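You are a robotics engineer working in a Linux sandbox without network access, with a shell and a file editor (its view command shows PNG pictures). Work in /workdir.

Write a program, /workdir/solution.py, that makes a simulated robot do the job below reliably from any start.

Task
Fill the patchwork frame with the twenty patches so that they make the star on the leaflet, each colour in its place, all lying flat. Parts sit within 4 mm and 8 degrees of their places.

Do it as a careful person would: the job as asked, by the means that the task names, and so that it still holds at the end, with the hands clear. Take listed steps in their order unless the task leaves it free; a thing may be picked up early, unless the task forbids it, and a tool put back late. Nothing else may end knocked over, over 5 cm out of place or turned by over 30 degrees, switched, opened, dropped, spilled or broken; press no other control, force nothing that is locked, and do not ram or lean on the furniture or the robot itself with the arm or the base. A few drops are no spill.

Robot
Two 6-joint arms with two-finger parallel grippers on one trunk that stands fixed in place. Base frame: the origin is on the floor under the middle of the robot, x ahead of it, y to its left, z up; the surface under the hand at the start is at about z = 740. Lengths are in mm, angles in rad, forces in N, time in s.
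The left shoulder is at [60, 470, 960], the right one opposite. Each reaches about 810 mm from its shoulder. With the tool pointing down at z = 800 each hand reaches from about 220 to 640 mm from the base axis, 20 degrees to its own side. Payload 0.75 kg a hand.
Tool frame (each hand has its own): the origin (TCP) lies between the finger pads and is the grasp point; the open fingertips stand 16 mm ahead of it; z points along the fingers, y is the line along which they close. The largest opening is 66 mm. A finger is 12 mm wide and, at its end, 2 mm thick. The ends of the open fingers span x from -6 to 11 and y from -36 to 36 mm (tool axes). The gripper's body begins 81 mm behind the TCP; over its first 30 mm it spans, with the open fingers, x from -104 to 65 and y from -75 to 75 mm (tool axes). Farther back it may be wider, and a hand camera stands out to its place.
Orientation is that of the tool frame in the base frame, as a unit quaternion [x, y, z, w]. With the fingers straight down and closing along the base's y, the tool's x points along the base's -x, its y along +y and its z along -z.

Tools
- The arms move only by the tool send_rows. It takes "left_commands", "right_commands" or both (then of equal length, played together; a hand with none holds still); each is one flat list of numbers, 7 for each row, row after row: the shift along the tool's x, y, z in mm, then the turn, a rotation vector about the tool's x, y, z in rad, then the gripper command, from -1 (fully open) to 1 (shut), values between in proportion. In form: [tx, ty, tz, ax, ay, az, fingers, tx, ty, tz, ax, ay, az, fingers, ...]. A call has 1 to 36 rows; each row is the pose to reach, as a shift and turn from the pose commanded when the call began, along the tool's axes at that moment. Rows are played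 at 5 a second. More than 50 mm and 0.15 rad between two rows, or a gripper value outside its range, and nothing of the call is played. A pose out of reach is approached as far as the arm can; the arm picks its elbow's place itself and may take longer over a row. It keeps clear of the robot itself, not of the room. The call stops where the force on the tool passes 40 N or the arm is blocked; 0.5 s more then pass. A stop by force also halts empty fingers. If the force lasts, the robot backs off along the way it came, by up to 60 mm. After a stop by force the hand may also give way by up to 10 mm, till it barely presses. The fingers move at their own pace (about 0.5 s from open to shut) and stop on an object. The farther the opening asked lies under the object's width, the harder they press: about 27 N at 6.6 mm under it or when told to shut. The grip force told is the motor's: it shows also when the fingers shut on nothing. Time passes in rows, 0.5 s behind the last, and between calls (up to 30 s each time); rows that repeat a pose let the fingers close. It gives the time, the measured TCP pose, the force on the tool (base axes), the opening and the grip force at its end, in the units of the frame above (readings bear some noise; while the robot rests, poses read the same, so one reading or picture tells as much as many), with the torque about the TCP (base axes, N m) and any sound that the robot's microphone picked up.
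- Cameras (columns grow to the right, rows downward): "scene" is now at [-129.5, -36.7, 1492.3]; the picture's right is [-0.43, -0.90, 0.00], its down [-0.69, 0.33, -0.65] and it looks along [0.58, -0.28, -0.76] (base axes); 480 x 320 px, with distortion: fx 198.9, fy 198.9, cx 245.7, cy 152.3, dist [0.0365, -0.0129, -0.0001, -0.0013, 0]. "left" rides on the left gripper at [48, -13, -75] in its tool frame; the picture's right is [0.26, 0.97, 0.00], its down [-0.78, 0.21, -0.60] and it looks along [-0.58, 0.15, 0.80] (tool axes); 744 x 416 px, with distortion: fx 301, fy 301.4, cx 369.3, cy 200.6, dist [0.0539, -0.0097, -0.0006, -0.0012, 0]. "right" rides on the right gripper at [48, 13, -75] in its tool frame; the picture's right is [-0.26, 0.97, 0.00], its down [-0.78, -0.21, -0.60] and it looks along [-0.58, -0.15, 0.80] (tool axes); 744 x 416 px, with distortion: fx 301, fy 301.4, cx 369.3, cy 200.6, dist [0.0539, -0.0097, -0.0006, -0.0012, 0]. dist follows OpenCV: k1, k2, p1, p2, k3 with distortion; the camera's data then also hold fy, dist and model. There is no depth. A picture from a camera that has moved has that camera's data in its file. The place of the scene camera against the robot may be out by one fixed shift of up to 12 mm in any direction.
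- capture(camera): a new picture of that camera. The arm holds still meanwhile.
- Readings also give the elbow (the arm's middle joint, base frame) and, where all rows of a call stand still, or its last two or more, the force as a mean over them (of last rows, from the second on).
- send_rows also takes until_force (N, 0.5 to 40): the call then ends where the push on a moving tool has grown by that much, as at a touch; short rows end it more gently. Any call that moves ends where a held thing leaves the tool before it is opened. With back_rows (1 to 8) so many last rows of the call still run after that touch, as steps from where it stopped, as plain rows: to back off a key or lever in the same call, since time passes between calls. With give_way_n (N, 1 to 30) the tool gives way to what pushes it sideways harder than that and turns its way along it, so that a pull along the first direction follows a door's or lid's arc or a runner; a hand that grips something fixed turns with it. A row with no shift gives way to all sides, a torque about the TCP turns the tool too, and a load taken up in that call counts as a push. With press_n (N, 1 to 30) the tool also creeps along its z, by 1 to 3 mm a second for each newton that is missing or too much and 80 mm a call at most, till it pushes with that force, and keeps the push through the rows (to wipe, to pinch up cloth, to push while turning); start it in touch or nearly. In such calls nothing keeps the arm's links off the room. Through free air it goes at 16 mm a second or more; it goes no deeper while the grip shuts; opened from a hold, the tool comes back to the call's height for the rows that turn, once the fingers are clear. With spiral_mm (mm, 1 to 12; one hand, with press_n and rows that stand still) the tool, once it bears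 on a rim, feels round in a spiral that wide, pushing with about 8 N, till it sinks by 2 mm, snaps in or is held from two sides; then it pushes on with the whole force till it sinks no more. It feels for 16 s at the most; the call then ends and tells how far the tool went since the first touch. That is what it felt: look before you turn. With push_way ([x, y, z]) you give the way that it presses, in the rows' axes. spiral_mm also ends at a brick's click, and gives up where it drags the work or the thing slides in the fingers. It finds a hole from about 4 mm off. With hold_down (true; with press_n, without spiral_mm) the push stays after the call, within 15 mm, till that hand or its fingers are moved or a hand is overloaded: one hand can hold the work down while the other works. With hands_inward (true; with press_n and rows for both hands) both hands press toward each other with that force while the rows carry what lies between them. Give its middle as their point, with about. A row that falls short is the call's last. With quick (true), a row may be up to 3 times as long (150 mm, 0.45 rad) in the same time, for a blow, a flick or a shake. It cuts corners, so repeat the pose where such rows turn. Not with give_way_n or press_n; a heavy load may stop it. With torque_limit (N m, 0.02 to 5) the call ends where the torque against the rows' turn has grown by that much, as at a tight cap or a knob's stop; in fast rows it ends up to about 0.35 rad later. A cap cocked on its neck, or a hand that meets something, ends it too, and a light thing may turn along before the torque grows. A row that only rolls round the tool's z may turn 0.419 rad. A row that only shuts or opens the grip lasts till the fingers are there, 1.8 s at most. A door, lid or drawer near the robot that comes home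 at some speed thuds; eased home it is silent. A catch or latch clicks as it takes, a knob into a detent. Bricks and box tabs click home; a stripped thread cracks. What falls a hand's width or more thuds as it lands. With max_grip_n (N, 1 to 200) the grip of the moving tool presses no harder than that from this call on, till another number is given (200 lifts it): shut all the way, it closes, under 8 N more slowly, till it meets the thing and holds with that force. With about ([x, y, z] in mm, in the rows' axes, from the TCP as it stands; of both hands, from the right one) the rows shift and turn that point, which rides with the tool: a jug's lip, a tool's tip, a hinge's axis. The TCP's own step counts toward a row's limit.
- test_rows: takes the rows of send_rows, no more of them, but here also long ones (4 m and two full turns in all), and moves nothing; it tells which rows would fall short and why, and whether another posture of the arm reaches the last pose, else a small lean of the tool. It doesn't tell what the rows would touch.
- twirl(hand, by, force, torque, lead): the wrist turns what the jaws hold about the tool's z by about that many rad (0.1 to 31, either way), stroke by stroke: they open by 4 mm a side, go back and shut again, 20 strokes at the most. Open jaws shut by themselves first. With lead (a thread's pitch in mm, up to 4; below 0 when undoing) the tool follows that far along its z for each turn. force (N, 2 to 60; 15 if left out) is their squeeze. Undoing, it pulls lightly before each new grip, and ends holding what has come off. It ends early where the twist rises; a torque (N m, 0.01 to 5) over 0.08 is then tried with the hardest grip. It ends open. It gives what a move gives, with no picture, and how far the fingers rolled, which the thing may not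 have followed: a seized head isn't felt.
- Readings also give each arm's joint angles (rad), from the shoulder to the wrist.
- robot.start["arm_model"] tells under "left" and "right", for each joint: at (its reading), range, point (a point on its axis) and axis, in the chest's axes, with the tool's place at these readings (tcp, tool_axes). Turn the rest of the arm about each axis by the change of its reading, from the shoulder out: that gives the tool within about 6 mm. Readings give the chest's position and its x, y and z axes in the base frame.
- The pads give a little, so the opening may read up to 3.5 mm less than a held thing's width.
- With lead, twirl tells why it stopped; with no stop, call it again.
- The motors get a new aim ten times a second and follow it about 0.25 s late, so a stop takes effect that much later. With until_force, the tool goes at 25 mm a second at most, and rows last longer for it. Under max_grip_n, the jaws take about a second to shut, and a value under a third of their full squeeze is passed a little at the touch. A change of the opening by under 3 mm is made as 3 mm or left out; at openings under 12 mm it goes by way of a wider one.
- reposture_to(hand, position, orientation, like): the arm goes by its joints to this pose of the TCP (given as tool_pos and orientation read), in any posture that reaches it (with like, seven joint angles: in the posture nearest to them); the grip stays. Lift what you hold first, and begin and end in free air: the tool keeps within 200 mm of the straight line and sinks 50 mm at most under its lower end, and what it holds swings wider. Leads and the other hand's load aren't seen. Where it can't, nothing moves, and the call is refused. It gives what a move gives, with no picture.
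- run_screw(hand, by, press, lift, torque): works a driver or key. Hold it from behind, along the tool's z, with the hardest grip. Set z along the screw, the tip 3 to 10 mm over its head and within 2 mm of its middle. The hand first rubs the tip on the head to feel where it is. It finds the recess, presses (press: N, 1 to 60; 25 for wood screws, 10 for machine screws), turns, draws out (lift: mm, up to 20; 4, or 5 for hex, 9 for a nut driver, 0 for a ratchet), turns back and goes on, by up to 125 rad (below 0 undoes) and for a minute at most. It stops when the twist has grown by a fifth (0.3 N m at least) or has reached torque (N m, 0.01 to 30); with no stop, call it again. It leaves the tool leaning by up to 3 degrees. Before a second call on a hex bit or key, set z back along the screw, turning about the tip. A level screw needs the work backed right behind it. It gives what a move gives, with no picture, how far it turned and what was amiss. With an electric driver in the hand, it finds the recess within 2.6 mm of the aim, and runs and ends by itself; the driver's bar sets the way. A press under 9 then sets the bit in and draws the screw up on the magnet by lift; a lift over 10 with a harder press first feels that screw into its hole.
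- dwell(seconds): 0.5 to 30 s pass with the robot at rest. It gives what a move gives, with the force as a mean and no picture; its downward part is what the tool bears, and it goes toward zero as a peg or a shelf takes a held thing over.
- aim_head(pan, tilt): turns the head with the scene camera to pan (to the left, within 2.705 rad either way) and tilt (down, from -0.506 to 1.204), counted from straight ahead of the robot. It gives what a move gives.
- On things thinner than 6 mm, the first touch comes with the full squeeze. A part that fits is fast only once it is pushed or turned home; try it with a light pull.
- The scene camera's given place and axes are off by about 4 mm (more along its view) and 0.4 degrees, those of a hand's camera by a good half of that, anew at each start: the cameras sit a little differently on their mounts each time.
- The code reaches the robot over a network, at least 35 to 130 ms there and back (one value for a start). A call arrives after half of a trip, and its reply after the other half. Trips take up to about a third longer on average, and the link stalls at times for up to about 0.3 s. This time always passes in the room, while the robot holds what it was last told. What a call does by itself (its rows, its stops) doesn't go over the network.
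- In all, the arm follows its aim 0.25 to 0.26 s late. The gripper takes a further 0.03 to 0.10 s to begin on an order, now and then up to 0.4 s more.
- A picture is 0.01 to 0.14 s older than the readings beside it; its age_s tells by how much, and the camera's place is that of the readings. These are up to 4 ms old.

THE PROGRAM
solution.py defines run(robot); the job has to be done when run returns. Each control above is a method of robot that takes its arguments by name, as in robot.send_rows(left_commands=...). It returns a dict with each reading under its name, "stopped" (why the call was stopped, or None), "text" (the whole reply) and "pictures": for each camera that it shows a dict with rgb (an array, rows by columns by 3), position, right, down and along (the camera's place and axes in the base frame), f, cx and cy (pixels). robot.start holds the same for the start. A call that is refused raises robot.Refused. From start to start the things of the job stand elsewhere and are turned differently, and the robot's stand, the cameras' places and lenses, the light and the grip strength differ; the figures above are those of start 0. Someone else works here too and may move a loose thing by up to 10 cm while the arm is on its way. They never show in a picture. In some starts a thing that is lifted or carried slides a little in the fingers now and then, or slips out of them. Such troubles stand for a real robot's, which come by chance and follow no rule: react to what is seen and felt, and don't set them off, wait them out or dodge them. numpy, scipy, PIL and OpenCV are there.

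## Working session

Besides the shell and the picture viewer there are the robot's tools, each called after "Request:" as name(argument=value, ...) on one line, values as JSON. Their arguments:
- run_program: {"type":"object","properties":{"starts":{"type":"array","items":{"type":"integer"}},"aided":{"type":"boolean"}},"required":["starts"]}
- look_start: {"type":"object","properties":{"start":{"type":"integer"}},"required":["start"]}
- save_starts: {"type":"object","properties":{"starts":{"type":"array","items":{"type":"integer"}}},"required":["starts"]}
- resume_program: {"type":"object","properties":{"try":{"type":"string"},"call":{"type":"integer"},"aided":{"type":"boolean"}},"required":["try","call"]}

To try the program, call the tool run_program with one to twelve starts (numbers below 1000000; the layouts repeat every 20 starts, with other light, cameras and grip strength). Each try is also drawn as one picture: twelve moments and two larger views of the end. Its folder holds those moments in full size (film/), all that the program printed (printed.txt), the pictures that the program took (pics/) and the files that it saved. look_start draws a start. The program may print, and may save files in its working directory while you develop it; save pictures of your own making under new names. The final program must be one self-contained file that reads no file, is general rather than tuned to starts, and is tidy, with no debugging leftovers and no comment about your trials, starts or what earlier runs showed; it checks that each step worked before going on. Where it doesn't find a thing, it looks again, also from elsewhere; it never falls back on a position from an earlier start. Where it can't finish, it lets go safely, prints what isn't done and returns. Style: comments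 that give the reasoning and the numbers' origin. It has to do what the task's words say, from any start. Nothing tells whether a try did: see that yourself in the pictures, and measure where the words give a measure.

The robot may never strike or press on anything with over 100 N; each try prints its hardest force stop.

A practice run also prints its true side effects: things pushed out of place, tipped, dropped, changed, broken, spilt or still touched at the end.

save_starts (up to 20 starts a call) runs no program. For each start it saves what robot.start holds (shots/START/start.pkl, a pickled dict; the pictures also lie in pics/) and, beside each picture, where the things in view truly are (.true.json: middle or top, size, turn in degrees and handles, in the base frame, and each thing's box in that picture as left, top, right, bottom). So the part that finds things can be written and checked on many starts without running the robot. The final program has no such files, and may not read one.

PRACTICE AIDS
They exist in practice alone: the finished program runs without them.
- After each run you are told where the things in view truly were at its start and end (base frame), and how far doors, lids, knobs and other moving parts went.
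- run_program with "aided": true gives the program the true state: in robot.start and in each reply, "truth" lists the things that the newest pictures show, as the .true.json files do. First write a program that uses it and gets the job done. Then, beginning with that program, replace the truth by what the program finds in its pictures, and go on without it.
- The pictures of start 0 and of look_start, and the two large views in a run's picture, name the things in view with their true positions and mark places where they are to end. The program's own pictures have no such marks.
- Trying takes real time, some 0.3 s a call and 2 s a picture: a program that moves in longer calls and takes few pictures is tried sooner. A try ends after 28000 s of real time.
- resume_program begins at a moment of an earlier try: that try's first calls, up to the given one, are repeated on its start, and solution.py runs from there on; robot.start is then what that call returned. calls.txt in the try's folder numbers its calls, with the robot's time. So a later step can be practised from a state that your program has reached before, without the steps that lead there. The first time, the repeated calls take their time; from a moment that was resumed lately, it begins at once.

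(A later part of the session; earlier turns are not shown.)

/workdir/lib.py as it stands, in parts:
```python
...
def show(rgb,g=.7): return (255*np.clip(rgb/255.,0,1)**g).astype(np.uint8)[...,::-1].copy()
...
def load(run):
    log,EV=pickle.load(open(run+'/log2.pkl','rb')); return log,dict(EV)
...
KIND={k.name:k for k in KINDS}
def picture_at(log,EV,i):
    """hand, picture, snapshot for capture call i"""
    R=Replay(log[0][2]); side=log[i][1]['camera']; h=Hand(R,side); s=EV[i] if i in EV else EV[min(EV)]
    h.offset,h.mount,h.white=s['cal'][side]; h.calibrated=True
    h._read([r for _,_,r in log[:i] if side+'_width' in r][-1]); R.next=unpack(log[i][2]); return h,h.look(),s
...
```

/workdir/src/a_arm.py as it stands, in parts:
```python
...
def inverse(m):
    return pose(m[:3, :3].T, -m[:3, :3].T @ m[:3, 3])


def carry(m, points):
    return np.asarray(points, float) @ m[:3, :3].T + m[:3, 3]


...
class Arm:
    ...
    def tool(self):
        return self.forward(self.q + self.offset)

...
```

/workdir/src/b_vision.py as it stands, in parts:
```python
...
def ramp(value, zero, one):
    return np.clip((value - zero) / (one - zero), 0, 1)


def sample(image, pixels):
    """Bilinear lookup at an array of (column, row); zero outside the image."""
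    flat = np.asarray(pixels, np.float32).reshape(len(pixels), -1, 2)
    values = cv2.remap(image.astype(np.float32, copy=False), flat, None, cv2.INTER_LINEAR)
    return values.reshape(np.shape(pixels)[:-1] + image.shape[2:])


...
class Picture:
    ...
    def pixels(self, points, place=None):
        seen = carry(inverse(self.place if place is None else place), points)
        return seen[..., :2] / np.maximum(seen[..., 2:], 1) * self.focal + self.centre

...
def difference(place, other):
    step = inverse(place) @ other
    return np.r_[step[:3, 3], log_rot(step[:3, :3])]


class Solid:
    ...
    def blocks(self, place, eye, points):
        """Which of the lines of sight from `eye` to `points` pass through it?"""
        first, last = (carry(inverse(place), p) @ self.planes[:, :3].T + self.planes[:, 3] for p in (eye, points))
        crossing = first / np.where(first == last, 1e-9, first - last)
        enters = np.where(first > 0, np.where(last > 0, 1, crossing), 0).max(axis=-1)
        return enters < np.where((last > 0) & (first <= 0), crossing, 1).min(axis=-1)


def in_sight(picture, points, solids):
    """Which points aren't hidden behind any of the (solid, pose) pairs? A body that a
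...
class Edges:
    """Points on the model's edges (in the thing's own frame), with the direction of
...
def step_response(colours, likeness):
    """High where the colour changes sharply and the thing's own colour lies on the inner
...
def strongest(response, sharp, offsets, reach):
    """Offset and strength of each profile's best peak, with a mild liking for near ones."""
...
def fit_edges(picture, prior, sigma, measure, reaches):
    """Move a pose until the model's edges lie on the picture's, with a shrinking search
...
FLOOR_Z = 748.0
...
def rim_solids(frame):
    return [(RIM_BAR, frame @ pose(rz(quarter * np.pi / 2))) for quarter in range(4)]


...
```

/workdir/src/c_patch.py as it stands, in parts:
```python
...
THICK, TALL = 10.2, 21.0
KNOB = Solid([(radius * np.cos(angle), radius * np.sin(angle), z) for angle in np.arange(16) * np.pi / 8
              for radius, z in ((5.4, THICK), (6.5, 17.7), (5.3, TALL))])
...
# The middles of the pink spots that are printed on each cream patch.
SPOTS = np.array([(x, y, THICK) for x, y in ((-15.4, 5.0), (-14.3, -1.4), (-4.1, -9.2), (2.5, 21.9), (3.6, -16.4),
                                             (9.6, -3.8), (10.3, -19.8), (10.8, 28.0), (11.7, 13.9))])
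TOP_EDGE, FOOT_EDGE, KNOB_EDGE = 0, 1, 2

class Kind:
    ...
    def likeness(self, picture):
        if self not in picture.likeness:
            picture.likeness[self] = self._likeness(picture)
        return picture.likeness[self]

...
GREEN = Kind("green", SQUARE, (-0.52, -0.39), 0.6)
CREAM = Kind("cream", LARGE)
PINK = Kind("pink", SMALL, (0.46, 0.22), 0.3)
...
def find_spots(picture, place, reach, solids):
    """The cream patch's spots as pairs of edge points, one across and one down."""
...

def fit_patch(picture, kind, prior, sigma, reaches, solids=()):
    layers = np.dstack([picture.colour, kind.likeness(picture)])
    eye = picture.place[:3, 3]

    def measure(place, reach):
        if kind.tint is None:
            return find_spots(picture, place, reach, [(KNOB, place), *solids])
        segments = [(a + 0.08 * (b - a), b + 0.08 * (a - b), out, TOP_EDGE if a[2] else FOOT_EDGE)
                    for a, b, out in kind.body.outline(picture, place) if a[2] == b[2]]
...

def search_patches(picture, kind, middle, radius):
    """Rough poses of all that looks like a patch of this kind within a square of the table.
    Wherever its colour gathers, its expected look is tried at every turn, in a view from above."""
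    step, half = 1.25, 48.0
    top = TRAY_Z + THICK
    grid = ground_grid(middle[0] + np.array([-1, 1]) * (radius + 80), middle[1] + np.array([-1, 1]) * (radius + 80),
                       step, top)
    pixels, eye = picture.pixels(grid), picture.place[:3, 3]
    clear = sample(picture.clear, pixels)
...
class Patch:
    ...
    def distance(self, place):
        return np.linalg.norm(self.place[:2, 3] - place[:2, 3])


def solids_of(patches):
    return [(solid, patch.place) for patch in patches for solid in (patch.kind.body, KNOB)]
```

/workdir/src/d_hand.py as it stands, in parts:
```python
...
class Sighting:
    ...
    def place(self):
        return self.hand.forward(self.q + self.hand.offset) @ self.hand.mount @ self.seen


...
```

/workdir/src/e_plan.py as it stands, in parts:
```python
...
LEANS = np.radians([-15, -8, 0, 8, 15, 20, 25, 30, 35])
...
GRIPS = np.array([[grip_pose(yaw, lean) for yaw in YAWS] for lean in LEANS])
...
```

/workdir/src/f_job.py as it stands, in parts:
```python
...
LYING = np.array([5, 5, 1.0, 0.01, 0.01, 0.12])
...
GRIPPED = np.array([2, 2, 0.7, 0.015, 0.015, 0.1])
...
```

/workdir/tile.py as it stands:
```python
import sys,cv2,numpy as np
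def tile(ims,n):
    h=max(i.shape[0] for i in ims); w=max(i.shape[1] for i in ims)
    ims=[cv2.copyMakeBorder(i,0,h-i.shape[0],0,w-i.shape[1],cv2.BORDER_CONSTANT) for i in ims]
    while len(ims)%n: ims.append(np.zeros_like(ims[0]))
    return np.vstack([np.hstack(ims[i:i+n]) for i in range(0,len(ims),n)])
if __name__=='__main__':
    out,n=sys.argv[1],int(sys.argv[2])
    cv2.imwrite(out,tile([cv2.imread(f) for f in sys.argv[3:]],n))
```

```bash
cd /workdir && cat lib.py sh.py mk.sh && ls runs | tail -5 && ls runs/012_start2 && sed -n 1,140p runs/012_start2/dev.txt | cut -c1-150 | head -120
```

```text
import pickle,json,time,glob,types,sys,os
for f in sorted(glob.glob('/workdir/src/[a-z]_*.py')): exec(compile(open(f).read(),f,'exec'))
from tile import tile
np.set_printoptions(precision=2,suppress=True,linewidth=200)
def show(rgb,g=.7): return (255*np.clip(rgb/255.,0,1)**g).astype(np.uint8)[...,::-1].copy()
def grey(m): return cv2.cvtColor((255*np.clip(m,0,1)).astype(np.uint8),cv2.COLOR_GRAY2BGR)
def scene(told):
    p=Picture(told); p.balance(p.table_white(np.array([450,-130]),400)); return p
class Replay:
    def __init__(s,start): s.start=start; s.next=None
    def capture(s,camera): return s.next
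def pictures(run,cal=None,tags=None):
    """yields (tag, hand, picture, truth) of a Spy log"""
    log=pickle.load(open(run+'/log.pkl','rb')); R=Replay(log[0][2]); H={s:Hand(R,s) for s in ('right','left')}
    if cal is None: cal=pickle.load(open(run+'/out.pkl','rb'))
    for s,h in H.items():
        if s in cal: h.offset,h.mount,h.white=cal[s]; h.calibrated=True
    for tag,kw,r in log[1:]:
        if 'right_width' in r:
            for h in H.values(): h._read(r)
        if tag.startswith('capture') and kw['camera']!='scene' and (tags is None or tag.split(':')[1] in tags):
            R.next=r; h=H[kw['camera']]; yield tag.split(':')[1],h,h.look(),r.get('truth')
CAL7={'right':(np.array([17,12,-9,-50,29,19])/1e3,pose(exp_rot([7.2e-3,1.2e-3,.1e-3])@exp_rot(MOUNT['right'][1]),np.array(MOUNT['right'][0])+[-3.1,.07,1.4]),None)}
COLS={'green':(0,255,0),'cream':(255,255,255),'pink':(255,0,255),'blue':(255,128,0),'yellow':(0,255,255),'red':(0,0,255)}
def draw(im,p,kind,place,c=None,w=1):
    for s in (kind.body,KNOB): cv2.polylines(im,[cv2.convexHull((np.clip(p.pixels(carry(place,s.corners)),-3e3,3e3)*16).astype(np.int32))],True,c or COLS[kind.name],w,cv2.LINE_AA,4)
def true_place(t):
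    """pose of a patch (my convention) from a truth entry"""
    m=flat_pose(*t['centre'][:2],t['foot_top_z'][0],np.radians(t['yaw'])); n=t['name']
    if n.startswith('large'): return m@flat_pose(0,3.4,0,np.pi/2),LARGE
    if n.startswith('small'): return m@flat_pose(-7.3,-7.3,0,0),SMALL
    return m,SQUARE
def load(run):
    log,EV=pickle.load(open(run+'/log2.pkl','rb')); return log,dict(EV)
def unpack(r):
    r=dict(r); r['pictures']={c:{**p,'rgb':cv2.imdecode(p['rgb'],1)} if p['rgb'].ndim<3 else p for c,p in r['pictures'].items()}; return r
KIND={k.name:k for k in KINDS}
def picture_at(log,EV,i):
    """hand, picture, snapshot for capture call i"""
    R=Replay(log[0][2]); side=log[i][1]['camera']; h=Hand(R,side); s=EV[i] if i in EV else EV[min(EV)]
    h.offset,h.mount,h.white=s['cal'][side]; h.calibrated=True
    h._read([r for _,_,r in log[:i] if side+'_width' in r][-1]); R.next=unpack(log[i][2]); return h,h.look(),s
def shot(log,EV,i,model=True):
    h,p,s=picture_at(log,EV,i); im=show(p.colour*230)
    if model:
        for k,(n,pl) in enumerate(s['patches']):
            if k==s['held']: pl=h.tool@s['in_hand']
            if carry(inverse(p.place),pl[:3,3])[2]>40: draw(im,p,KIND[n],pl)
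    cv2.putText(im,str(i),(8,20),0,.6,(0,0,255),2); return im
from lib import *
log,EV=load(sys.argv[1]); a=sys.argv[2:]; m=True
if a[0]=='-n': m=False; a=a[1:]
ims=[shot(log,EV,int(i),m) for i in a]
cv2.imwrite('v/a.png',tile(ims,2) if len(ims)<=6 else cv2.resize(tile(ims,3),None,fx=.72,fy=.72,interpolation=cv2.INTER_AREA))
#!/bin/sh
# mk.sh [final]: build solution.py
cd /workdir
python3 - "$1" <<'P'
import glob,sys
parts=[open(f).read().strip('\n') for f in sorted(glob.glob('src/[a-z]_*.py'))]
if sys.argv[1]!='final': parts.append(open('src/dev.py').read().strip('\n'))
open('solution.py','w').write('\n\n\n'.join(parts)+'\n')
P
python3 -m py_compile solution.py && wc -l solution.py
011_start17
011_start3
011_start4
011_start6
012_start2
calls.txt
dev.txt
film
film.png
log2.pkl
pics
printed.txt
solution.py
  76   167 survey [ 404.4 -154.2  748.    -0.6] [4, 4, 4, 4, 2, 2] [ 10.1   4.9  -2.2 -47.   26.3  18.1] [  6.1  -1.    6.4 -33.5  -4.  -15.9]
  76   167 == MOVE right green [ 438.4 -322.3  744.     1.8] -> cell 0 [465.7 -94.2 748.   -0.6] grip 23 lean -0 cost 0.2
  79   177    refit green  True 0.94/78 d[-0.3 -0.2 -0.1 -0.   0.1  0.1]
  81   181       nudge [-1.7  0.1  1.8] -> [-0.2 -0.5  0.4] 0.2 False
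  83   184    picked width 11.2 [ 3.2  0.  28.5]
  84   184    refit green held True 0.87/41 d[ 0.5 -0.   0.  -0.  -0.   0. ]
  87   189    frame 0.97/149 d[-0.   0.3 -0.   0.1  0.  -0. ]
  87   189    refit green held True 0.94/44 d[ 0.3  0.  -0.2 -0.  -0.3 -0. ]
  88   191       nudge [ 5.2 -0.9 -0.4] -> [-2.4 -3.7 -4. ] -0.3 True
  89   192       nudge [-2.4 -3.7 -4. ] -> [-0.2 -0.3 -2.7] 0.0 False
  90   194       nudge [-0.2 -0.3 -2.7] -> [-0.1 -0.2 -1.3] -0.0 False
  91   196       nudge [-0.1 -0.2 12.4] -> [0.1 0.2 0.2] 0.0 False
  92   198       nudge [-3.2 -3.1  1.2] -> [-0.4  0.1 -0.4] -0.1 2 False
  95   201    frame 0.99/164 d[ 0.1 -0.2  0.1  0.1 -0.  -0. ]
  95   201    refit green  True 0.62/49 d[ 0.1 -0.  -0.   0.1 -0.1 -0. ]
  95   201    LAID off packed [ 1.1  0.2 -0.2] -0.0 deg
  95   201 == MOVE left green [421.4  57.1 744.   -4.1] -> cell 5 [344.5 -92.7 748.2 -90.7] grip -165 lean 20 cost 1.3
  99   214    refit green  True 0.93/53 d[-0.3 -0.7 -0.3 -0.   0.   0.5]
 101   217       nudge [0.1 1.5 0. ] -> [ 0.2  1.  -0.1] 0.3 True
 102   219       nudge [ 0.2  1.  -0.1] -> [ 0.1  0.7 -0.2] 0.3 True
 104   222    picked width 11.2 [-3.6  0.  28.4]
 105   222    refit green held True 0.90/38 d[-0.  -0.3  0.3 -0.1 -0.1  0.2]
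 109   235    frame 0.77/96 d[-0.6 -0.3  0.1  0.   0.   0.3]
 109   235    refit green held True 0.88/37 d[-0.1  0.   0.1 -0.  -0.1  0.3]
 110   236       nudge [ 0.3  2.  -0.4] -> [-0.8 -1.   0.8] -0.0 True
 111   238       nudge [-0.8 -1.   0.8] -> [1.1 0.  0.2] -0.2 True
 112   239       nudge [1.1 0.  0.2] -> [-0.4  0.7  0.2] -0.2 True
 113   240       nudge [-0.4  0.7  0.2] -> [-0.7  0.6  0.3] -0.1 True
 114   242       nudge [-0.7  0.6  0.3] -> [ 0.6 -1.1  1.1] 0.0 True
 115   244       nudge [ 0.6 -1.1 14.8] -> [-1.3  1.2  1.7] -0.3 False
 116   246       nudge [ 2.  -2.1  2.7] -> [ 1.3 -0.4  0.3] -0.1 2 False
 117   247       nudge [ 1.3 -0.4  0.8] -> [ 0.  -0.5  1. ] -0.1 True 2 False
 120   250    frame 0.80/122 d[ 0.3  0.3  0.   0.   0.  -0. ]
 120   250    refit green  True 0.74/42 d[-0.  -0.   0.1 -0.   0.   0.2]
 120   250    LAID off packed [0.2 0.4 0. ] 0.1 deg
 120   250 == MOVE left green [442.6 190.6 744.   82.9] -> spot [430.  40. 744.  75.] grip 172 lean -8 cost 4.6
 123   260    refit green  True 0.92/79 d[-0.3  0.9 -1.1  0.   0.   0.7]
 125   263       nudge [-1.1  1.2  1.9] -> [ 0.8 -0.3  1. ] 0.1 False
 126   265       nudge [ 0.8 -0.3  1. ] -> [ 0.3 -1.2  0.5] 0.1 False
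 127   266       nudge [ 0.3 -1.2  0.5] -> [0.  0.5 0.3] -0.2 True
 129   270    picked width 11.2 [ 4.4  0.  29.8]
 130   270    refit green held True 0.83/38 d[ 0.2 -0.7  0.5 -0.  -0.  -0. ]
 133   276       nudge [ 2.2 -0.5  0.9] -> [ 0.7 -1.1  0.6] -0.0 False
 136   279    refit green  True 0.92/77 d[ 0.6  0.3 -0.8  0.1 -0.   0.2]
 136   279 == MOVE right green [430.6  39.5 743.2  75.2] -> cell 10 [ 343.  -214.4  748.   179.6] grip 172 lean 20 cost 1.2
 139   291    refit green  True 0.92/57 d[ 0.4 -0.6  0.1 -0.   0.  -0.3]
 141   294       nudge [ 0.6  1.5 -0.2] -> [0.5 0.1 0. ] -0.3 True
 143   298    picked width 11.2 [-5.9  0.  28.5]
 144   298    refit green held True 0.93/38 d[-1.6  0.1  0.3 -0.  -0.1  0.2]
 147   304    frame 0.78/134 d[ 0.2  0.4 -0.1  0.1  0.1 -0.3]
 147   304    refit green held True 0.90/36 d[-0.2  0.   0.2 -0.1 -0.1 -0. ]
 148   306       nudge [-0.6 -2.   0.7] -> [-0.7 -0.2  0.8] 0.1 True
 149   308       nudge [-0.7 -0.2 14.5] -> [ 0.9  0.1 -0.2] 0.0 False
 150   310       nudge [4.2 3.4 0.8] -> [2.3 1.7 0.2] 0.0 2 False
 151   311       nudge [2.3 1.7 0.7] -> [0.7 0.9 1.1] -0.2 True 2 False
 152   313       nudge [0.7 0.9 1.1] -> [0.8 1.  1.2] -0.2 True 2 False
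 153   314       nudge [0.8 1.  1.2] -> [0.9 1.  1.4] -0.2 True 2 False
 156   318    frame 0.90/216 d[-0.1  0.1 -0.2  0.1  0.  -0. ]
 156   318    refit green  True 0.82/47 d[-0.1 -0.1  0.8  0.  -0.   0.1]
 156   318    LAID off packed [1.9 0.9 0.9] -0.2 deg
 156   318 == MOVE left green [368.9 199.  744.   86.2] -> spot [430.  40. 744. 165.] grip 82 lean -8 cost 4.6
 160   330    refit green  True 0.77/66 d[-0.1 -0.6 -0.  -0.1  0.  -0.3]
 162   334       nudge [ 1.1  0.  -0.5] -> [-0.6 -0.3 -0. ] 0.0 True
 164   337    picked width 11.2 [ 4.4  0.  28.2]
 165   337    refit green held True 0.78/35 d[-0.2  1.7 -0.3 -0.1 -0.  -0.1]
 168   345       nudge [-0.2  0.1  2.2] -> [-0.1 -0.3  0.5] -0.1 False
 171   349    refit green  True 0.94/80 d[ 0.3 -0.5 -0.8  0.  -0.   0.5]
 171   349 == MOVE right green [429.8  40.2 743.2 165.4] -> cell 15 [ 464.2 -215.   747.6   -0.7] grip 82 lean 20 cost 1.2
 174   360    refit green  True 0.89/54 d[-0.6 -0.6 -0.   0.1 -0.  -0.6]
 177   365    picked width 11.2 [-3.  0. 30.]
 178   365    refit green held True 0.98/45 d[-0.1 -1.6  0.7 -0.2 -0.2  0.4]
 182   376    frame 0.71/109 d[ 0.5 -0.7  0.1 -0.   0.1 -0.1]
 182   376    refit green held True 0.96/45 d[ 0.   0.1  0.1 -0.2 -0.1  0. ]
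 183   377       nudge [1.2 2.3 2.2] -> [-1.5 -0.9  3.8] 0.1 True
 184   379       nudge [-1.5 -0.9  3.8] -> [0.8 1.  1. ] -0.4 False
 185   380       nudge [0.8 1.  1. ] -> [2.  1.3 0.8] -0.2 True
 186   382       nudge [2.  1.3 0.8] -> [0.  0.1 1.5] -0.0 True
 187   384       nudge [ 0.   0.1 15.2] -> [0.8 0.  1.1] 0.1 False
 188   386       nudge [-2.4  3.3  2.1] -> [-0.4  1.7 -0.3] 0.2 2 False
 189   387       nudge [-0.4  1.7  0.2] -> [-0.4  0.6  0.6] -0.1 True 2 False
 190   388       nudge [-0.4  0.6  0.6] -> [-0.4  0.6  0.7] -0.1 True 2 False
 191   390       nudge [-0.4  0.6  0.7] -> [-0.4  0.6  0.8] -0.1 True 2 False
 194   393    frame 0.83/161 d[ 0.  -0.1  0.3 -0.   0.  -0. ]
 194   393    refit green  True 0.90/55 d[-0.   0.   0.   0.   0.1  0. ]
 194   393    LAID off packed [-0.1  0.8  0. ] 0.1 deg
 194   393 == MOVE right cream [ 508.8 -340.8  744.    -5.6] -> cell 1 [ 468.8 -155.3  748.3   -0.8] grip 180 lean -0 cost 0.0
 196   398    refit cream  True 1.00/16 d[-2.   0.3 -0.1  0.  -0.  -1. ]
 198   402       nudge [3.6 0.9 2.5] -> [-0.  -0.1  1. ] 0.1 False
 199   404       nudge [-0.  -0.1  1. ] -> [ 0.5 -0.3  0.2] 0.2 False
 201   407    picked width 11.2 [ 2.4  0.  28.2]
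 202   407    refit cream held True 1.00/12 d[-1.4  0.3  0.1  0.  -0.2  0.1]
 205   412    frame 0.79/165 d[-0.2  0.4 -0.3  0.1  0.1  0.2]
 205   412    refit cream held True 0.92/11 d[-0.   0.1 -0.2  0.   0.1  0.2]
 206   413       nudge [ 0.6 -1.4 -0.6] -> [ 0.3  0.4 -0.6] 0.0 True
 207   415       nudge [ 0.3  0.4 13.1] -> [-0.5  0.2  1.3] -0.0 False
 208   417       nudge [-3.5  0.3  2.3] -> [-0.9  1.1  2.3] 0.3 2 False
 209   418       nudge [-0.9  1.1  2.8] -> [-1.7 -0.2  2.3] 0.3 False 2 False
 210   420       nudge [-1.7 -0.2  2.3] -> [-0.7  0.4  2.2] 0.1 False 2 False
 211   422       nudge [-0.7  0.4  2.2] -> [-0.7  0.2  1.8] 0.2 False 2 False
 214   426    frame 0.88/258 d[ 0.3  0.4 -0.5  0.1 -0.1 -0. ]
 214   426    refit cream  True 1.00/18 d[ 0.1 -0.   0.3  0.  -0.   0. ]
 214   426    LAID off packed [-0.2 -0.4  0.2] 0.1 deg
 214   426 == MOVE right cream [ 506.6 -456.9  744.    -0.8] -> cell 6 [405.5 -89.4 747.5  89.3] grip -142 lean -0 cost 0.6
 218   439    refit cream  True 0.94/17 d[-0.6  0.5 -0.3  0.   0.  -0.7]
 220   443       nudge [-0.9 -1.6  2.1] -> [-1.3 -1.  -0.9] -0.2 False
 221   444       nudge [-1.3 -1.  -0.9] -> [ 0.4  0.7 -0.5] -0.4 False
 223   448    picked width 11.2 [ 1.8  0.  27.7]
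 224   448    refit cream held False 1.00/6 d[-0.7 -0.2  0.2  0.1 -0.   1.2]
 224   448 !! watch_held Setback('the patch has slipped in the fingers')
 224   448 RECOVER width 11.2
 229   455       nudge [0.5 0.6 1.6] -> [ 0.5 -0.1 -0.2] -0.2 False
 232   459    refit cream  True 0.94/17 d[-0.9 -0.3  0.   0.   0.   0. ]
 232   459 == MOVE right cream [ 509.6 -460.4  744.    -0.2] -> cell 6 [405.5 -89.4 747.5  89.3] grip -142 lean -0 cost 0.8
 234   461    refit cream  True 1.00/18 d[ 0.1 -0.1 -0.5 -0.   0.   0.3]
 236   464       nudge [-0.4  0.2  1.2] -> [0.5 0.  0.7] 0.1 False
 238   468    picked width 11.2 [ 2.2  0.  28.7]
 239   468    refit cream held False 1.00/6 d[-0.6  0.2  0.2  0.1 -0.  -0.2]
 239   468 !! watch_held Setback('the patch has slipped in the fingers')
 239   468 RECOVER width 11.2
 244   476       nudge [-2.3  0.4  1. ] -> [-0.2 -0.4  0.4] 0.1 False
```

View /workdir/v/a.png

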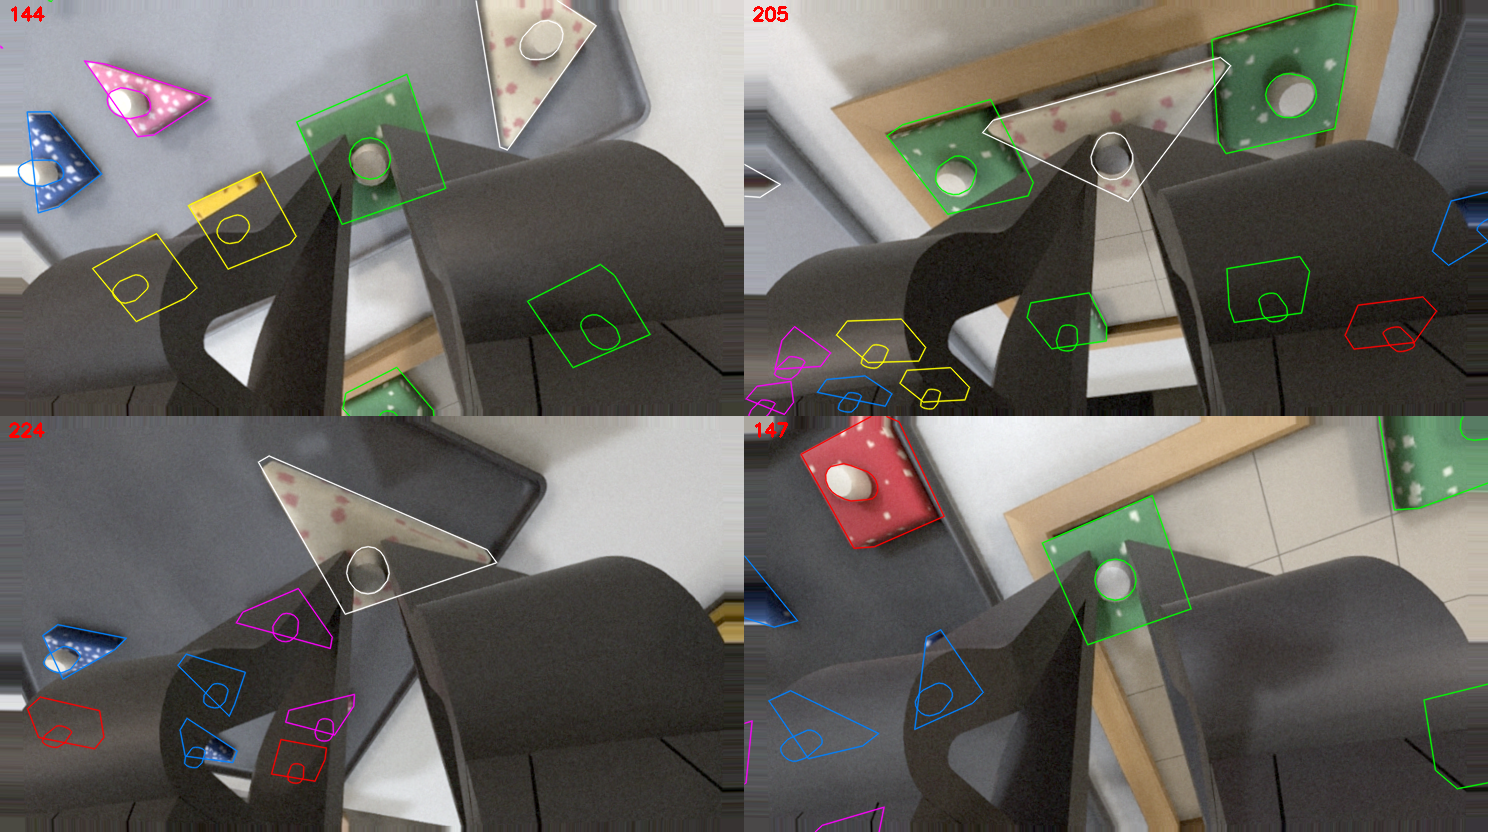

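```bash
cd /workdir && python3 - <<'P'
import re
s=open('src/c_patch.py').read()
a=s.index('def fit_patch(picture'); b=s.index('def search_patches')
s=s[:a]+'''def find_outline(picture, kind, layers, place, reach, solids):
    """Edge points of a patch's outline, and of its knob's outline against the patch."""
    segments = [(a + 0.08 * (b - a), b + 0.08 * (a - b), out, TOP_EDGE if a[2] else FOOT_EDGE)
                for a, b, out in kind.body.outline(picture, place) if a[2] == b[2]]
    if kind is not CREAM:
        # The patch's colour lies outside the knob's outline.
        segments += [(a, b, -out, KNOB_EDGE) for a, b, out in KNOB.outline(picture, place)]
    edges, eye = Edges(segments, 2.0), picture.place[:3, 3]
    at, normal, offsets, strips = edges.profiles(picture, place, reach)
    profiles = sample(layers, strips).mean(axis=2)
    response, sharp = step_response(profiles[..., :3], profiles[..., 3])
    if kind is not CREAM:
        # The sides darken towards their foot, where only the tint ends sharply.
        logs = np.log(profiles[..., :3] + 0.02)
        tint = kind.strength(logs[..., 0] - logs[..., 1], logs[..., 2] - logs[..., 1])
        fading = -gaussian_filter1d(tint, 2, axis=1, order=1)
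        foot = (edges.kind == FOOT_EDGE)[:, None]
        response, sharp = np.where(foot, ramp(fading, 0.01, 0.08), response), np.where(foot, fading, sharp)
    usable = picture.usable(strips)
    offset, strength = strongest(response * usable, sharp, offsets, reach)
    inward = carry(place, edges.points - 2 * edges.outward / np.linalg.norm(edges.outward, axis=1)[:, None])
    looked = usable[:, len(offsets) // 2] & in_sight(picture, carry(place, edges.points), solids) & np.where(
        edges.kind == KNOB_EDGE, kind.body.blocks(place, eye, 2 * inward - eye),
        in_sight(picture, inward, [(KNOB, place)]))
    if kind is CREAM:
        # It has the colour of the frame's floor, so an edge that doesn't show tells nothing.
        looked &= strength > 0.4
    good = looked & (strength > 0.25)
    return (edges.points[good], (at + offset[:, None] * normal)[good], normal[good],
            np.array([1.0, 0.3, 0.5])[edges.kind[good]] * (0.4 if kind is CREAM else 1), looked.sum())


def fit_patch(picture, kind, prior, sigma, reaches, solids=()):
    layers = np.dstack([picture.colour, kind.likeness(picture)])

    def measure(place, reach):
        outline = find_outline(picture, kind, layers, place, reach, solids)
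        if kind is not CREAM:
            return outline
        spots = find_spots(picture, place, reach, [(KNOB, place), *solids])
        return *map(np.concatenate, zip(outline[:-1], spots[:-1])), outline[-1] + spots[-1]

    return fit_edges(picture, prior, sigma, measure, reaches)


'''+s[b:]
open('src/c_patch.py','w').write(s)
P
cat > t8.py <<'P'
from lib import *
import lib
run=sys.argv[1]; log,EV=load(run)
ims=[]
for i in map(int,sys.argv[2:]):
    h,p,s=picture_at(log,EV,i); P=[Patch(KIND[n],pl) for n,pl in s['patches']]
    if s['held'] is not None: P[s['held']].place=h.tool@s['in_hand']
    im=show(p.colour*230)
    for k,q in enumerate(P):
        if q.kind is not CREAM or np.linalg.norm((q.place-p.place)[:3,3])>220 or carry(inverse(p.place),q.place[:3,3])[2]<40: continue
        sol=solids_of([o for o in P if o is not q and o.distance(q.place)<75])+rim_solids(s['frame'])
        sg=GRIPPED if k==s['held'] else LYING
        f=fit_patch(p,CREAM,q.place,sg,(10,6,3),sol)
        f2=fit_edges(p,q.place,sg,lambda pl,r:find_spots(p,pl,r,[(KNOB,pl),*sol]),(10,6,3))
        if f.hits: print(i,k==s['held'],'%.2f/%d'%(f.share,f.hits),'%.2f/%d'%(f2.share,f2.hits),difference(f2.place,f.place)*[1,1,1,57,57,57])
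        o=find_outline(p,CREAM,np.dstack([p.colour,CREAM.likeness(p)]),f.place,3,sol)
        for u in o[1]: cv2.circle(im,(int(u[0]*16),int(u[1]*16)),16,(0,0,255),-1,cv2.LINE_AA,4)
    ims.append(im)
cv2.imwrite('v/a.png',tile(ims[:6],2))
P
export OMP_NUM_THREADS=1 OPENBLAS_NUM_THREADS=1; python3 t8.py runs/012_start2 196 202 205 214 218 224 232 234 239 79 144 147
```

```text
196 False 0.26/6 1.00/6 [-0.02 -0.   -0.13  0.05 -0.04  0.02]
196 False 0.56/33 1.00/16 [ 0.09  0.   -0.1   0.04 -0.04  0.06]
202 False 0.47/8 0.00/0 [-0.25 -0.57  0.09 -0.04 -0.01 -2.39]
202 True 0.22/14 1.00/12 [ 0.02  0.04 -0.06  0.01  0.09  0.14]
205 True 0.27/14 0.92/11 [ 0.03  0.01 -0.02  0.02  0.04  0.04]
214 False 0.73/33 1.00/18 [ 0.    0.03 -0.16  0.03 -0.04  0.09]
218 False 0.63/51 0.94/17 [-0.04  0.02 -0.13 -0.02 -0.06 -0.14]
224 True 0.86/48 1.00/6 [ 0.22  0.08 -0.28  0.06 -0.23 -0.09]
232 False 0.68/55 0.94/17 [ 0.03 -0.06 -0.55 -0.   -0.11  0.07]
234 False 0.65/53 1.00/18 [ 0.05 -0.05 -0.22 -0.03 -0.04  0.12]
239 True 0.75/43 1.00/6 [ 0.54 -0.05 -0.23  0.07 -0.16  0.81]
79 False 0.84/56 0.88/14 [ 0.62 -0.16 -0.65  0.23 -0.02  1.33]
79 False 0.88/23 0.00/0 [-1.79 -0.01 -0.09  0.    0.   -2.23]
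144 False 0.53/28 0.93/13 [ 0.09 -0.04 -0.03  0.03  0.    0.12]
```

View /workdir/v/a.png

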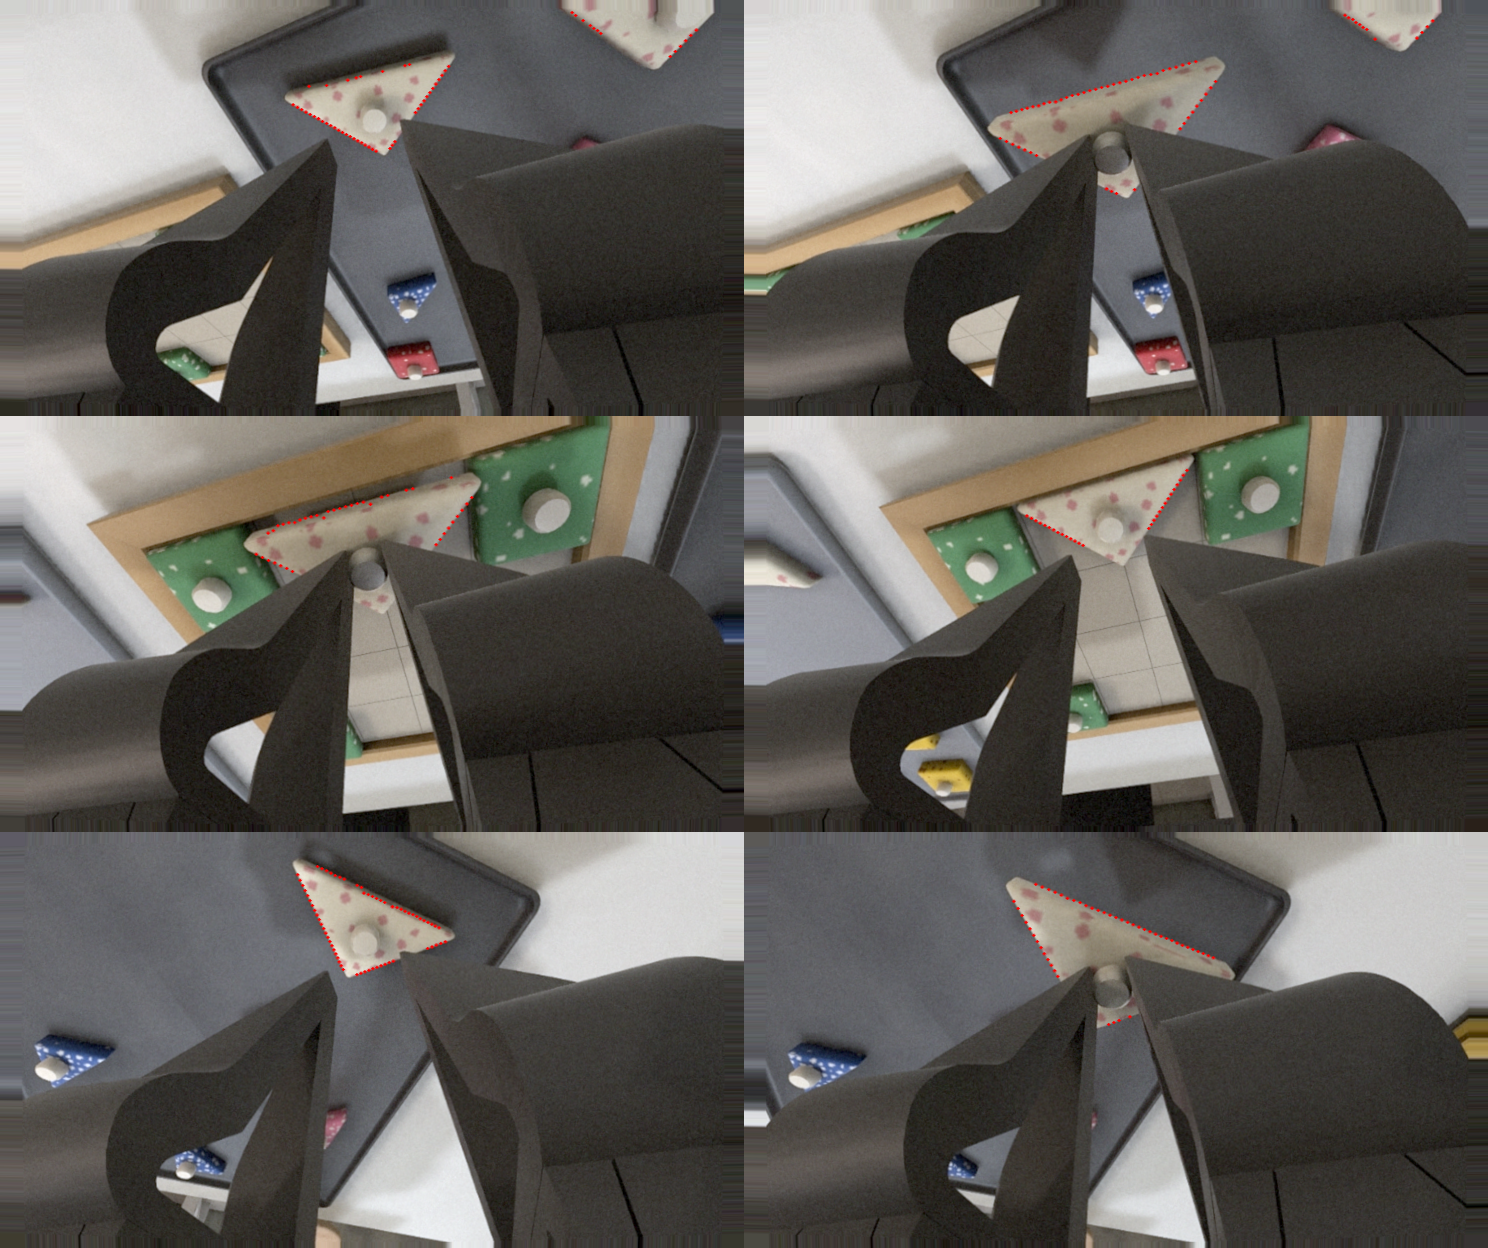

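```bash
cd /workdir && cat > t8.py <<'P'
from lib import *
run=sys.argv[1]; log,EV=load(run)
for i in map(int,sys.argv[2:]):
    h,p,s=picture_at(log,EV,i); P=[Patch(KIND[n],pl) for n,pl in s['patches']]
    if s['held'] is not None: P[s['held']].place=h.tool@s['in_hand']
    for k,q in enumerate(P):
        if np.linalg.norm((q.place-p.place)[:3,3])>170 or carry(inverse(p.place),q.place[:3,3])[2]<40: continue
        sol=solids_of([o for o in P if o is not q and o.distance(q.place)<75])+rim_solids(s['frame'])
        sg=GRIPPED if k==s['held'] else LYING
        if q.kind is CREAM: f=fit_edges(p,q.place,sg,lambda pl,r:find_spots(p,pl,r,[(KNOB,pl),*sol]),(10,6,3))
        else: f=fit_patch(p,q.kind,q.place,sg,(10,6,3),sol)
        if f.hits<(10 if q.kind is CREAM else 30): continue
        pts,found,nrm,w,l=find_outline(p,q.kind,np.dstack([p.colour,q.kind.likeness(p)]),f.place,6,sol)
        miss=((found-p.pixels(carry(f.place,pts)))*nrm).sum(1)*np.linalg.norm((f.place-p.place)[:3,3])/p.focal[0]
        sh=q.kind.shape; out=[]
        for a,b in zip(sh,np.roll(sh,-1,0)):
            d=(b-a)/np.linalg.norm(b-a); on=np.abs((pts[:,:2]-a)@[d[1],-d[0]])<.01
            n=np.array([d[1],-d[0]]); e=carry(inverse(f.place),p.place[:3,3]); ang=np.degrees(np.arctan2((e[:2]-a)@n,e[2]-5))
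            if on.sum()>4: out.append('%s@%.0f %.2f(%.2f,%d)'%('T' if pts[on][0,2]>5 else 'F',ang,np.median(miss[on]),miss[on].std(),on.sum()))
        print(i,q.kind.name,'held' if k==s['held'] else '',*out,sep='  ')
P
export OMP_NUM_THREADS=1 OPENBLAS_NUM_THREADS=1; python3 t8.py runs/012_start2 196 202 205 214 218 232 234  79 84 87 95 105 109 120 123 130 144 147
```

```text
196  cream    F@13 -1.59(0.17,32)  T@-22 -0.71(0.07,22)  T@-17 -0.70(0.10,15)
202  cream  held  F@16 0.94(0.15,32)  T@-31 -0.90(0.10,10)  T@-22 -0.89(0.09,10)
205  green    F@14 0.03(0.72,11)  T@-31 -0.06(0.17,13)  T@-31 0.01(0.07,16)
205  green    T@-41 0.01(0.49,16)  F@27 -1.05(0.11,6)
205  cream  held  F@16 0.87(1.14,29)  T@-30 -0.95(0.06,7)  T@-22 -0.62(0.05,9)
214  green    F@12 0.77(0.73,16)  T@-26 -0.07(0.14,15)  T@-26 0.01(0.03,16)
214  green    T@-35 -0.02(0.21,16)  F@22 -0.76(0.17,14)
214  cream    T@-22 -0.72(0.05,14)  T@-15 -0.42(0.04,14)
218  cream    F@11 -1.06(0.84,30)  T@-14 -0.22(0.07,22)  T@-22 -0.72(0.12,15)
232  cream    F@10 -1.14(0.61,30)  T@-14 -0.37(0.12,22)  T@-22 -0.78(0.19,15)
234  cream    F@11 -1.13(0.60,30)  T@-14 -0.29(0.06,22)  T@-22 -0.70(0.11,15)
79  green    T@-10 0.01(0.10,12)  F@9 -0.34(0.55,16)  T@-6 0.02(0.12,16)  T@-24 -0.04(0.04,15)
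84  green  held  T@-14 -0.01(0.04,5)  F@14 -0.05(0.52,16)  T@-9 0.00(0.12,11)  T@-34 0.00(0.01,6)
87  green  held  T@-14 -0.04(0.02,5)  F@14 0.01(0.44,16)  T@-9 -0.04(0.17,11)  T@-33 0.03(0.03,6)
95  green    T@-10 -0.03(0.68,10)  F@10 0.68(0.69,16)  T@-7 0.14(0.54,16)  T@-26 0.04(0.04,13)
105  yellow    T@-33 0.01(0.02,6)  T@-23 0.00(0.02,16)  F@20 -0.73(0.38,12)
105  green  held  T@-3 0.00(0.58,8)  T@-15 0.01(0.02,7)  T@-5 0.01(0.34,16)
109  green  held  T@-3 -0.05(0.39,8)  T@-15 -0.01(0.07,7)  T@-5 -0.01(0.27,16)
120  green    T@-2 1.30(0.68,7)  T@-11 0.25(0.64,12)  T@-13 0.71(0.50,7)  T@-4 0.82(0.78,16)
123  green    T@-34 -0.02(0.45,16)  T@-28 -0.02(0.69,16)  F@22 -0.78(0.14,16)
123  green    T@-7 -0.02(0.26,16)  T@-29 -0.06(0.11,14)  T@-9 -0.12(0.38,16)  F@15 -0.25(0.66,16)
130  green    T@-35 -0.03(0.44,16)  T@-29 -0.03(0.68,16)  F@22 -0.67(0.13,16)
130  green  held  T@-9 0.32(0.36,7)  T@-39 0.02(0.05,6)  T@-14 0.03(0.04,9)  F@22 -0.01(0.67,16)
144  green  held  T@-17 0.02(0.05,8)  T@-3 0.01(0.10,6)  T@-4 0.02(0.09,16)
144  cream    F@17 -1.90(0.63,26)  T@-20 -0.77(0.04,22)
147  green  held  T@-17 0.02(0.09,8)  T@-3 0.03(0.52,6)  T@-4 0.02(0.05,16)
```

```bash
cd /workdir && cat > t9.py <<'P'
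from lib import *
run=sys.argv[1]; log,EV=load(run); ims=[]
for i in map(int,sys.argv[2:]):
    h,p,s=picture_at(log,EV,i); P=[Patch(KIND[n],pl) for n,pl in s['patches']]
    if s['held'] is not None: P[s['held']].place=h.tool@s['in_hand']
    q=min((q for q in P if q.kind is CREAM),key=lambda q:q.distance(h.tool))
    f=fit_edges(p,q.place,LYING,lambda pl,r:find_spots(p,pl,r,[(KNOB,pl)]),(10,6,3))
    c=p.pixels(f.place[:3,3]+[0,0,10]); S=5; o=c-[75,45]
    im=cv2.warpAffine(show(p.colour*230),np.array([[S,0,-o[0]*S],[0,S,-o[1]*S]]),(744,416),flags=cv2.INTER_CUBIC)
    for so in (CREAM.body,KNOB): cv2.polylines(im,[cv2.convexHull(((p.pixels(carry(f.place,so.corners))-o)*S*16).astype(np.int32))],True,(0,0,255),1,cv2.LINE_AA,4)
    for u in p.pixels(carry(f.place,SPOTS)): cv2.circle(im,tuple(((u-o)*S).astype(int)),2,(255,0,0),-1)
    ims.append(im)
cv2.imwrite('v/a.png',tile(ims,2))
P
export OMP_NUM_THREADS=1 OPENBLAS_NUM_THREADS=1; python3 t9.py runs/012_start2 196 214 218 202
```

```text
(no output)
```

View /workdir/v/a.png

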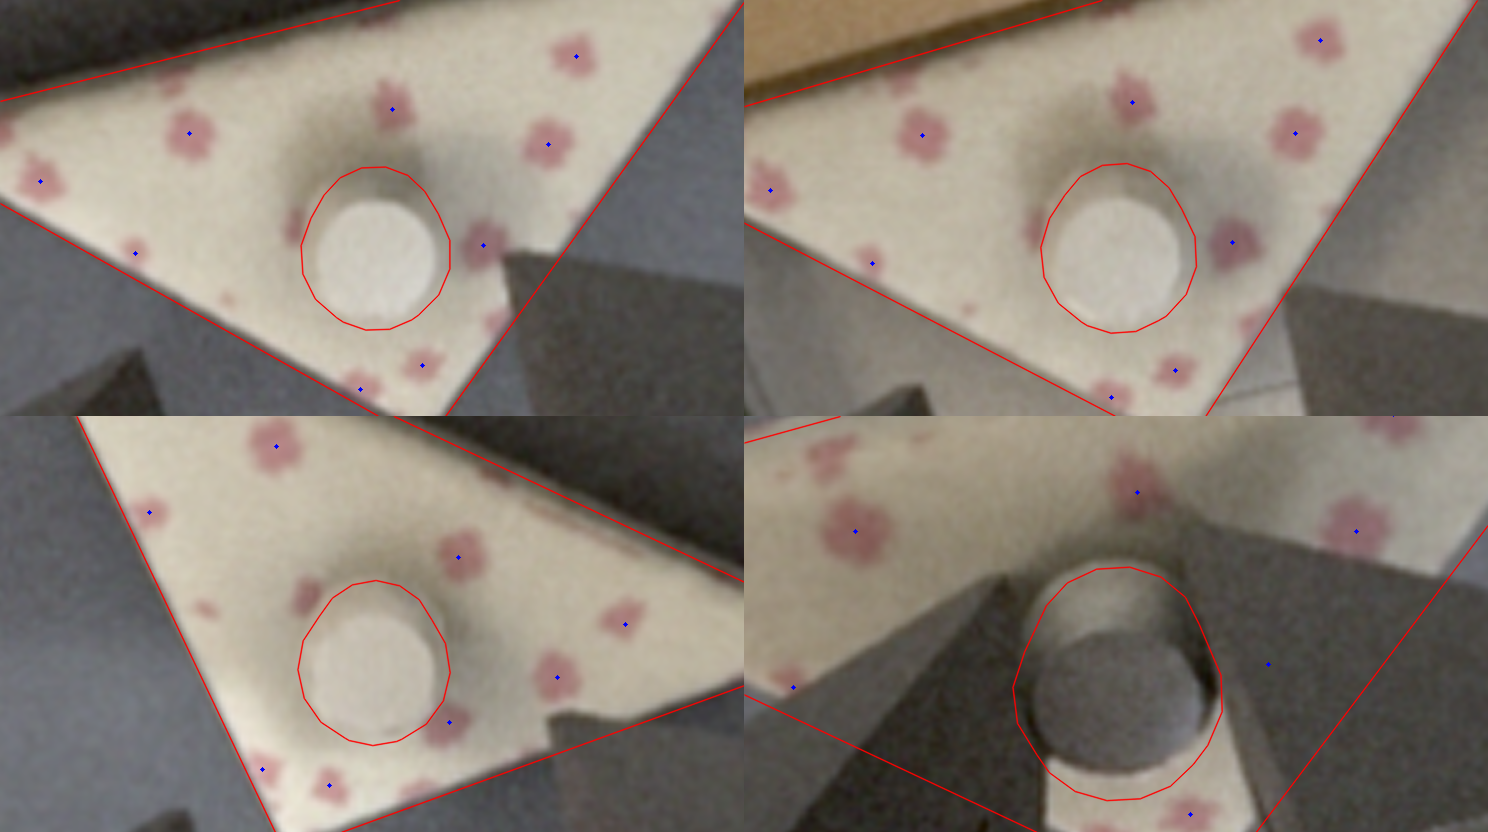

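```bash
cd /workdir && python3 - <<'P'
s=open('src/c_patch.py').read()
a=s.index('SPOTS = '); b=s.index('TOP_EDGE, FOOT_EDGE')
sp=((-15.4, 5.0), (-14.3, -1.4), (-4.1, -9.2), (2.5, 21.9), (3.6, -16.4),(9.6, -3.8), (10.3, -19.8), (10.8, 28.0), (11.7, 13.9))
t=['(%.1f, %.1f)'%(x-.85,y) for x,y in sp]
s=s[:a]+'SPOTS = np.array([(x, y, THICK) for x, y in (\n    '+', '.join(t[:5])+',\n    '+', '.join(t[5:])+')])\n'+s[b:]
# the foot of a cream patch is lost in its own shade
s=s.replace('''        # It has the colour of the frame's floor, so an edge that doesn't show tells nothing.
        looked &= strength > 0.4''','''        # It has the colour of the frame's floor, so an edge that doesn't show tells nothing;
        # and where it lies on something, its foot is lost in the shade.
        looked &= (strength > 0.4) & ((edges.kind == TOP_EDGE) | (place[2, 3] > FLOOR_Z + 25))''')
open('src/c_patch.py','w').write(s)
P
export OMP_NUM_THREADS=1 OPENBLAS_NUM_THREADS=1; python3 t8.py runs/012_start2 196 202 205 214 218 232 234 144 | grep cream
cat > t10.py <<'P'
from lib import *
# how many outline points can be seen of a held patch, per grip
log,EV=load('runs/012_start2'); h,p,s=picture_at(log,EV,224); h.width=11.2
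for kind in (GREEN,CREAM,PINK):
  for li in (0,2,5,8):
    out=[]
    for yi in range(0,48,2):
        place=h.tool@inverse(GRIPS[li,yi])
        if kind is CREAM: n=find_spots(p,place,3,[(KNOB,place)])[-1]//2
        else: n=find_outline(p,kind,np.dstack([p.colour,kind.likeness(p)]),place,3,[])[-1]
        out.append(n)
    print(kind.name,int(np.degrees(LEANS[li])),*out)
P
python3 t10.py
```

```text
196  cream    T@-22 -0.12(0.06,22)  T@-17 -0.03(0.06,16)
202  cream  held  F@16 -0.02(0.14,32)  T@-30 -0.38(0.08,10)  T@-22 -0.15(0.06,10)
205  cream  held  T@-30 -0.42(0.05,7)  T@-21 0.02(0.06,9)
214  cream    T@-22 -0.14(0.05,14)  T@-15 0.24(0.06,15)
218  cream    T@-14 0.37(0.14,22)  T@-22 -0.13(0.15,15)
232  cream    T@-14 0.28(0.12,22)  T@-22 -0.21(0.13,16)
234  cream    T@-14 0.33(0.12,22)  T@-22 -0.12(0.13,16)
144  cream    T@-19 -0.04(0.04,22)
green -14 49 45 52 49 48 53 49 45 52 49 48 53 49 45 52 49 48 53 49 45 52 49 48 53
green 0 46 46 47 46 48 49 46 46 47 46 48 49 46 46 47 46 48 49 46 46 47 46 48 49
green 20 43 43 43 44 43 44 43 43 43 44 43 44 43 43 43 44 43 44 43 43 43 44 43 44
green 35 42 41 40 43 40 39 42 41 40 43 40 39 42 41 40 43 40 39 42 41 40 43 40 39
cream -14 3 3 5 6 5 5 5 5 4 3 4 5 6 5 5 3 3 3 4 4 6 6 4 4
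cream 0 2 3 4 6 6 5 5 4 3 3 3 6 7 6 3 3 3 3 5 5 7 5 4 4
cream 20 3 2 3 6 5 5 5 3 2 3 3 5 6 5 3 4 4 4 4 5 6 5 5 4
cream 35 3 2 2 5 5 6 4 3 2 3 4 3 5 3 4 4 4 4 5 5 6 5 5 3
pink -14 34 27 29 33 32 30 32 35 40 35 31 36 40 36 37 38 38 36 37 35 36 36 35 40
pink 0 37 27 24 24 27 29 34 36 40 40 32 29 31 37 38 39 36 36 32 29 32 37 37 40
pink 20 35 32 24 20 21 29 32 35 38 35 32 31 32 33 38 40 40 34 31 31 30 33 35 37
pink 35 33 28 17 19 18 18 32 31 32 33 31 30 30 30 27 39 34 27 31 29 29 31 32 33
```

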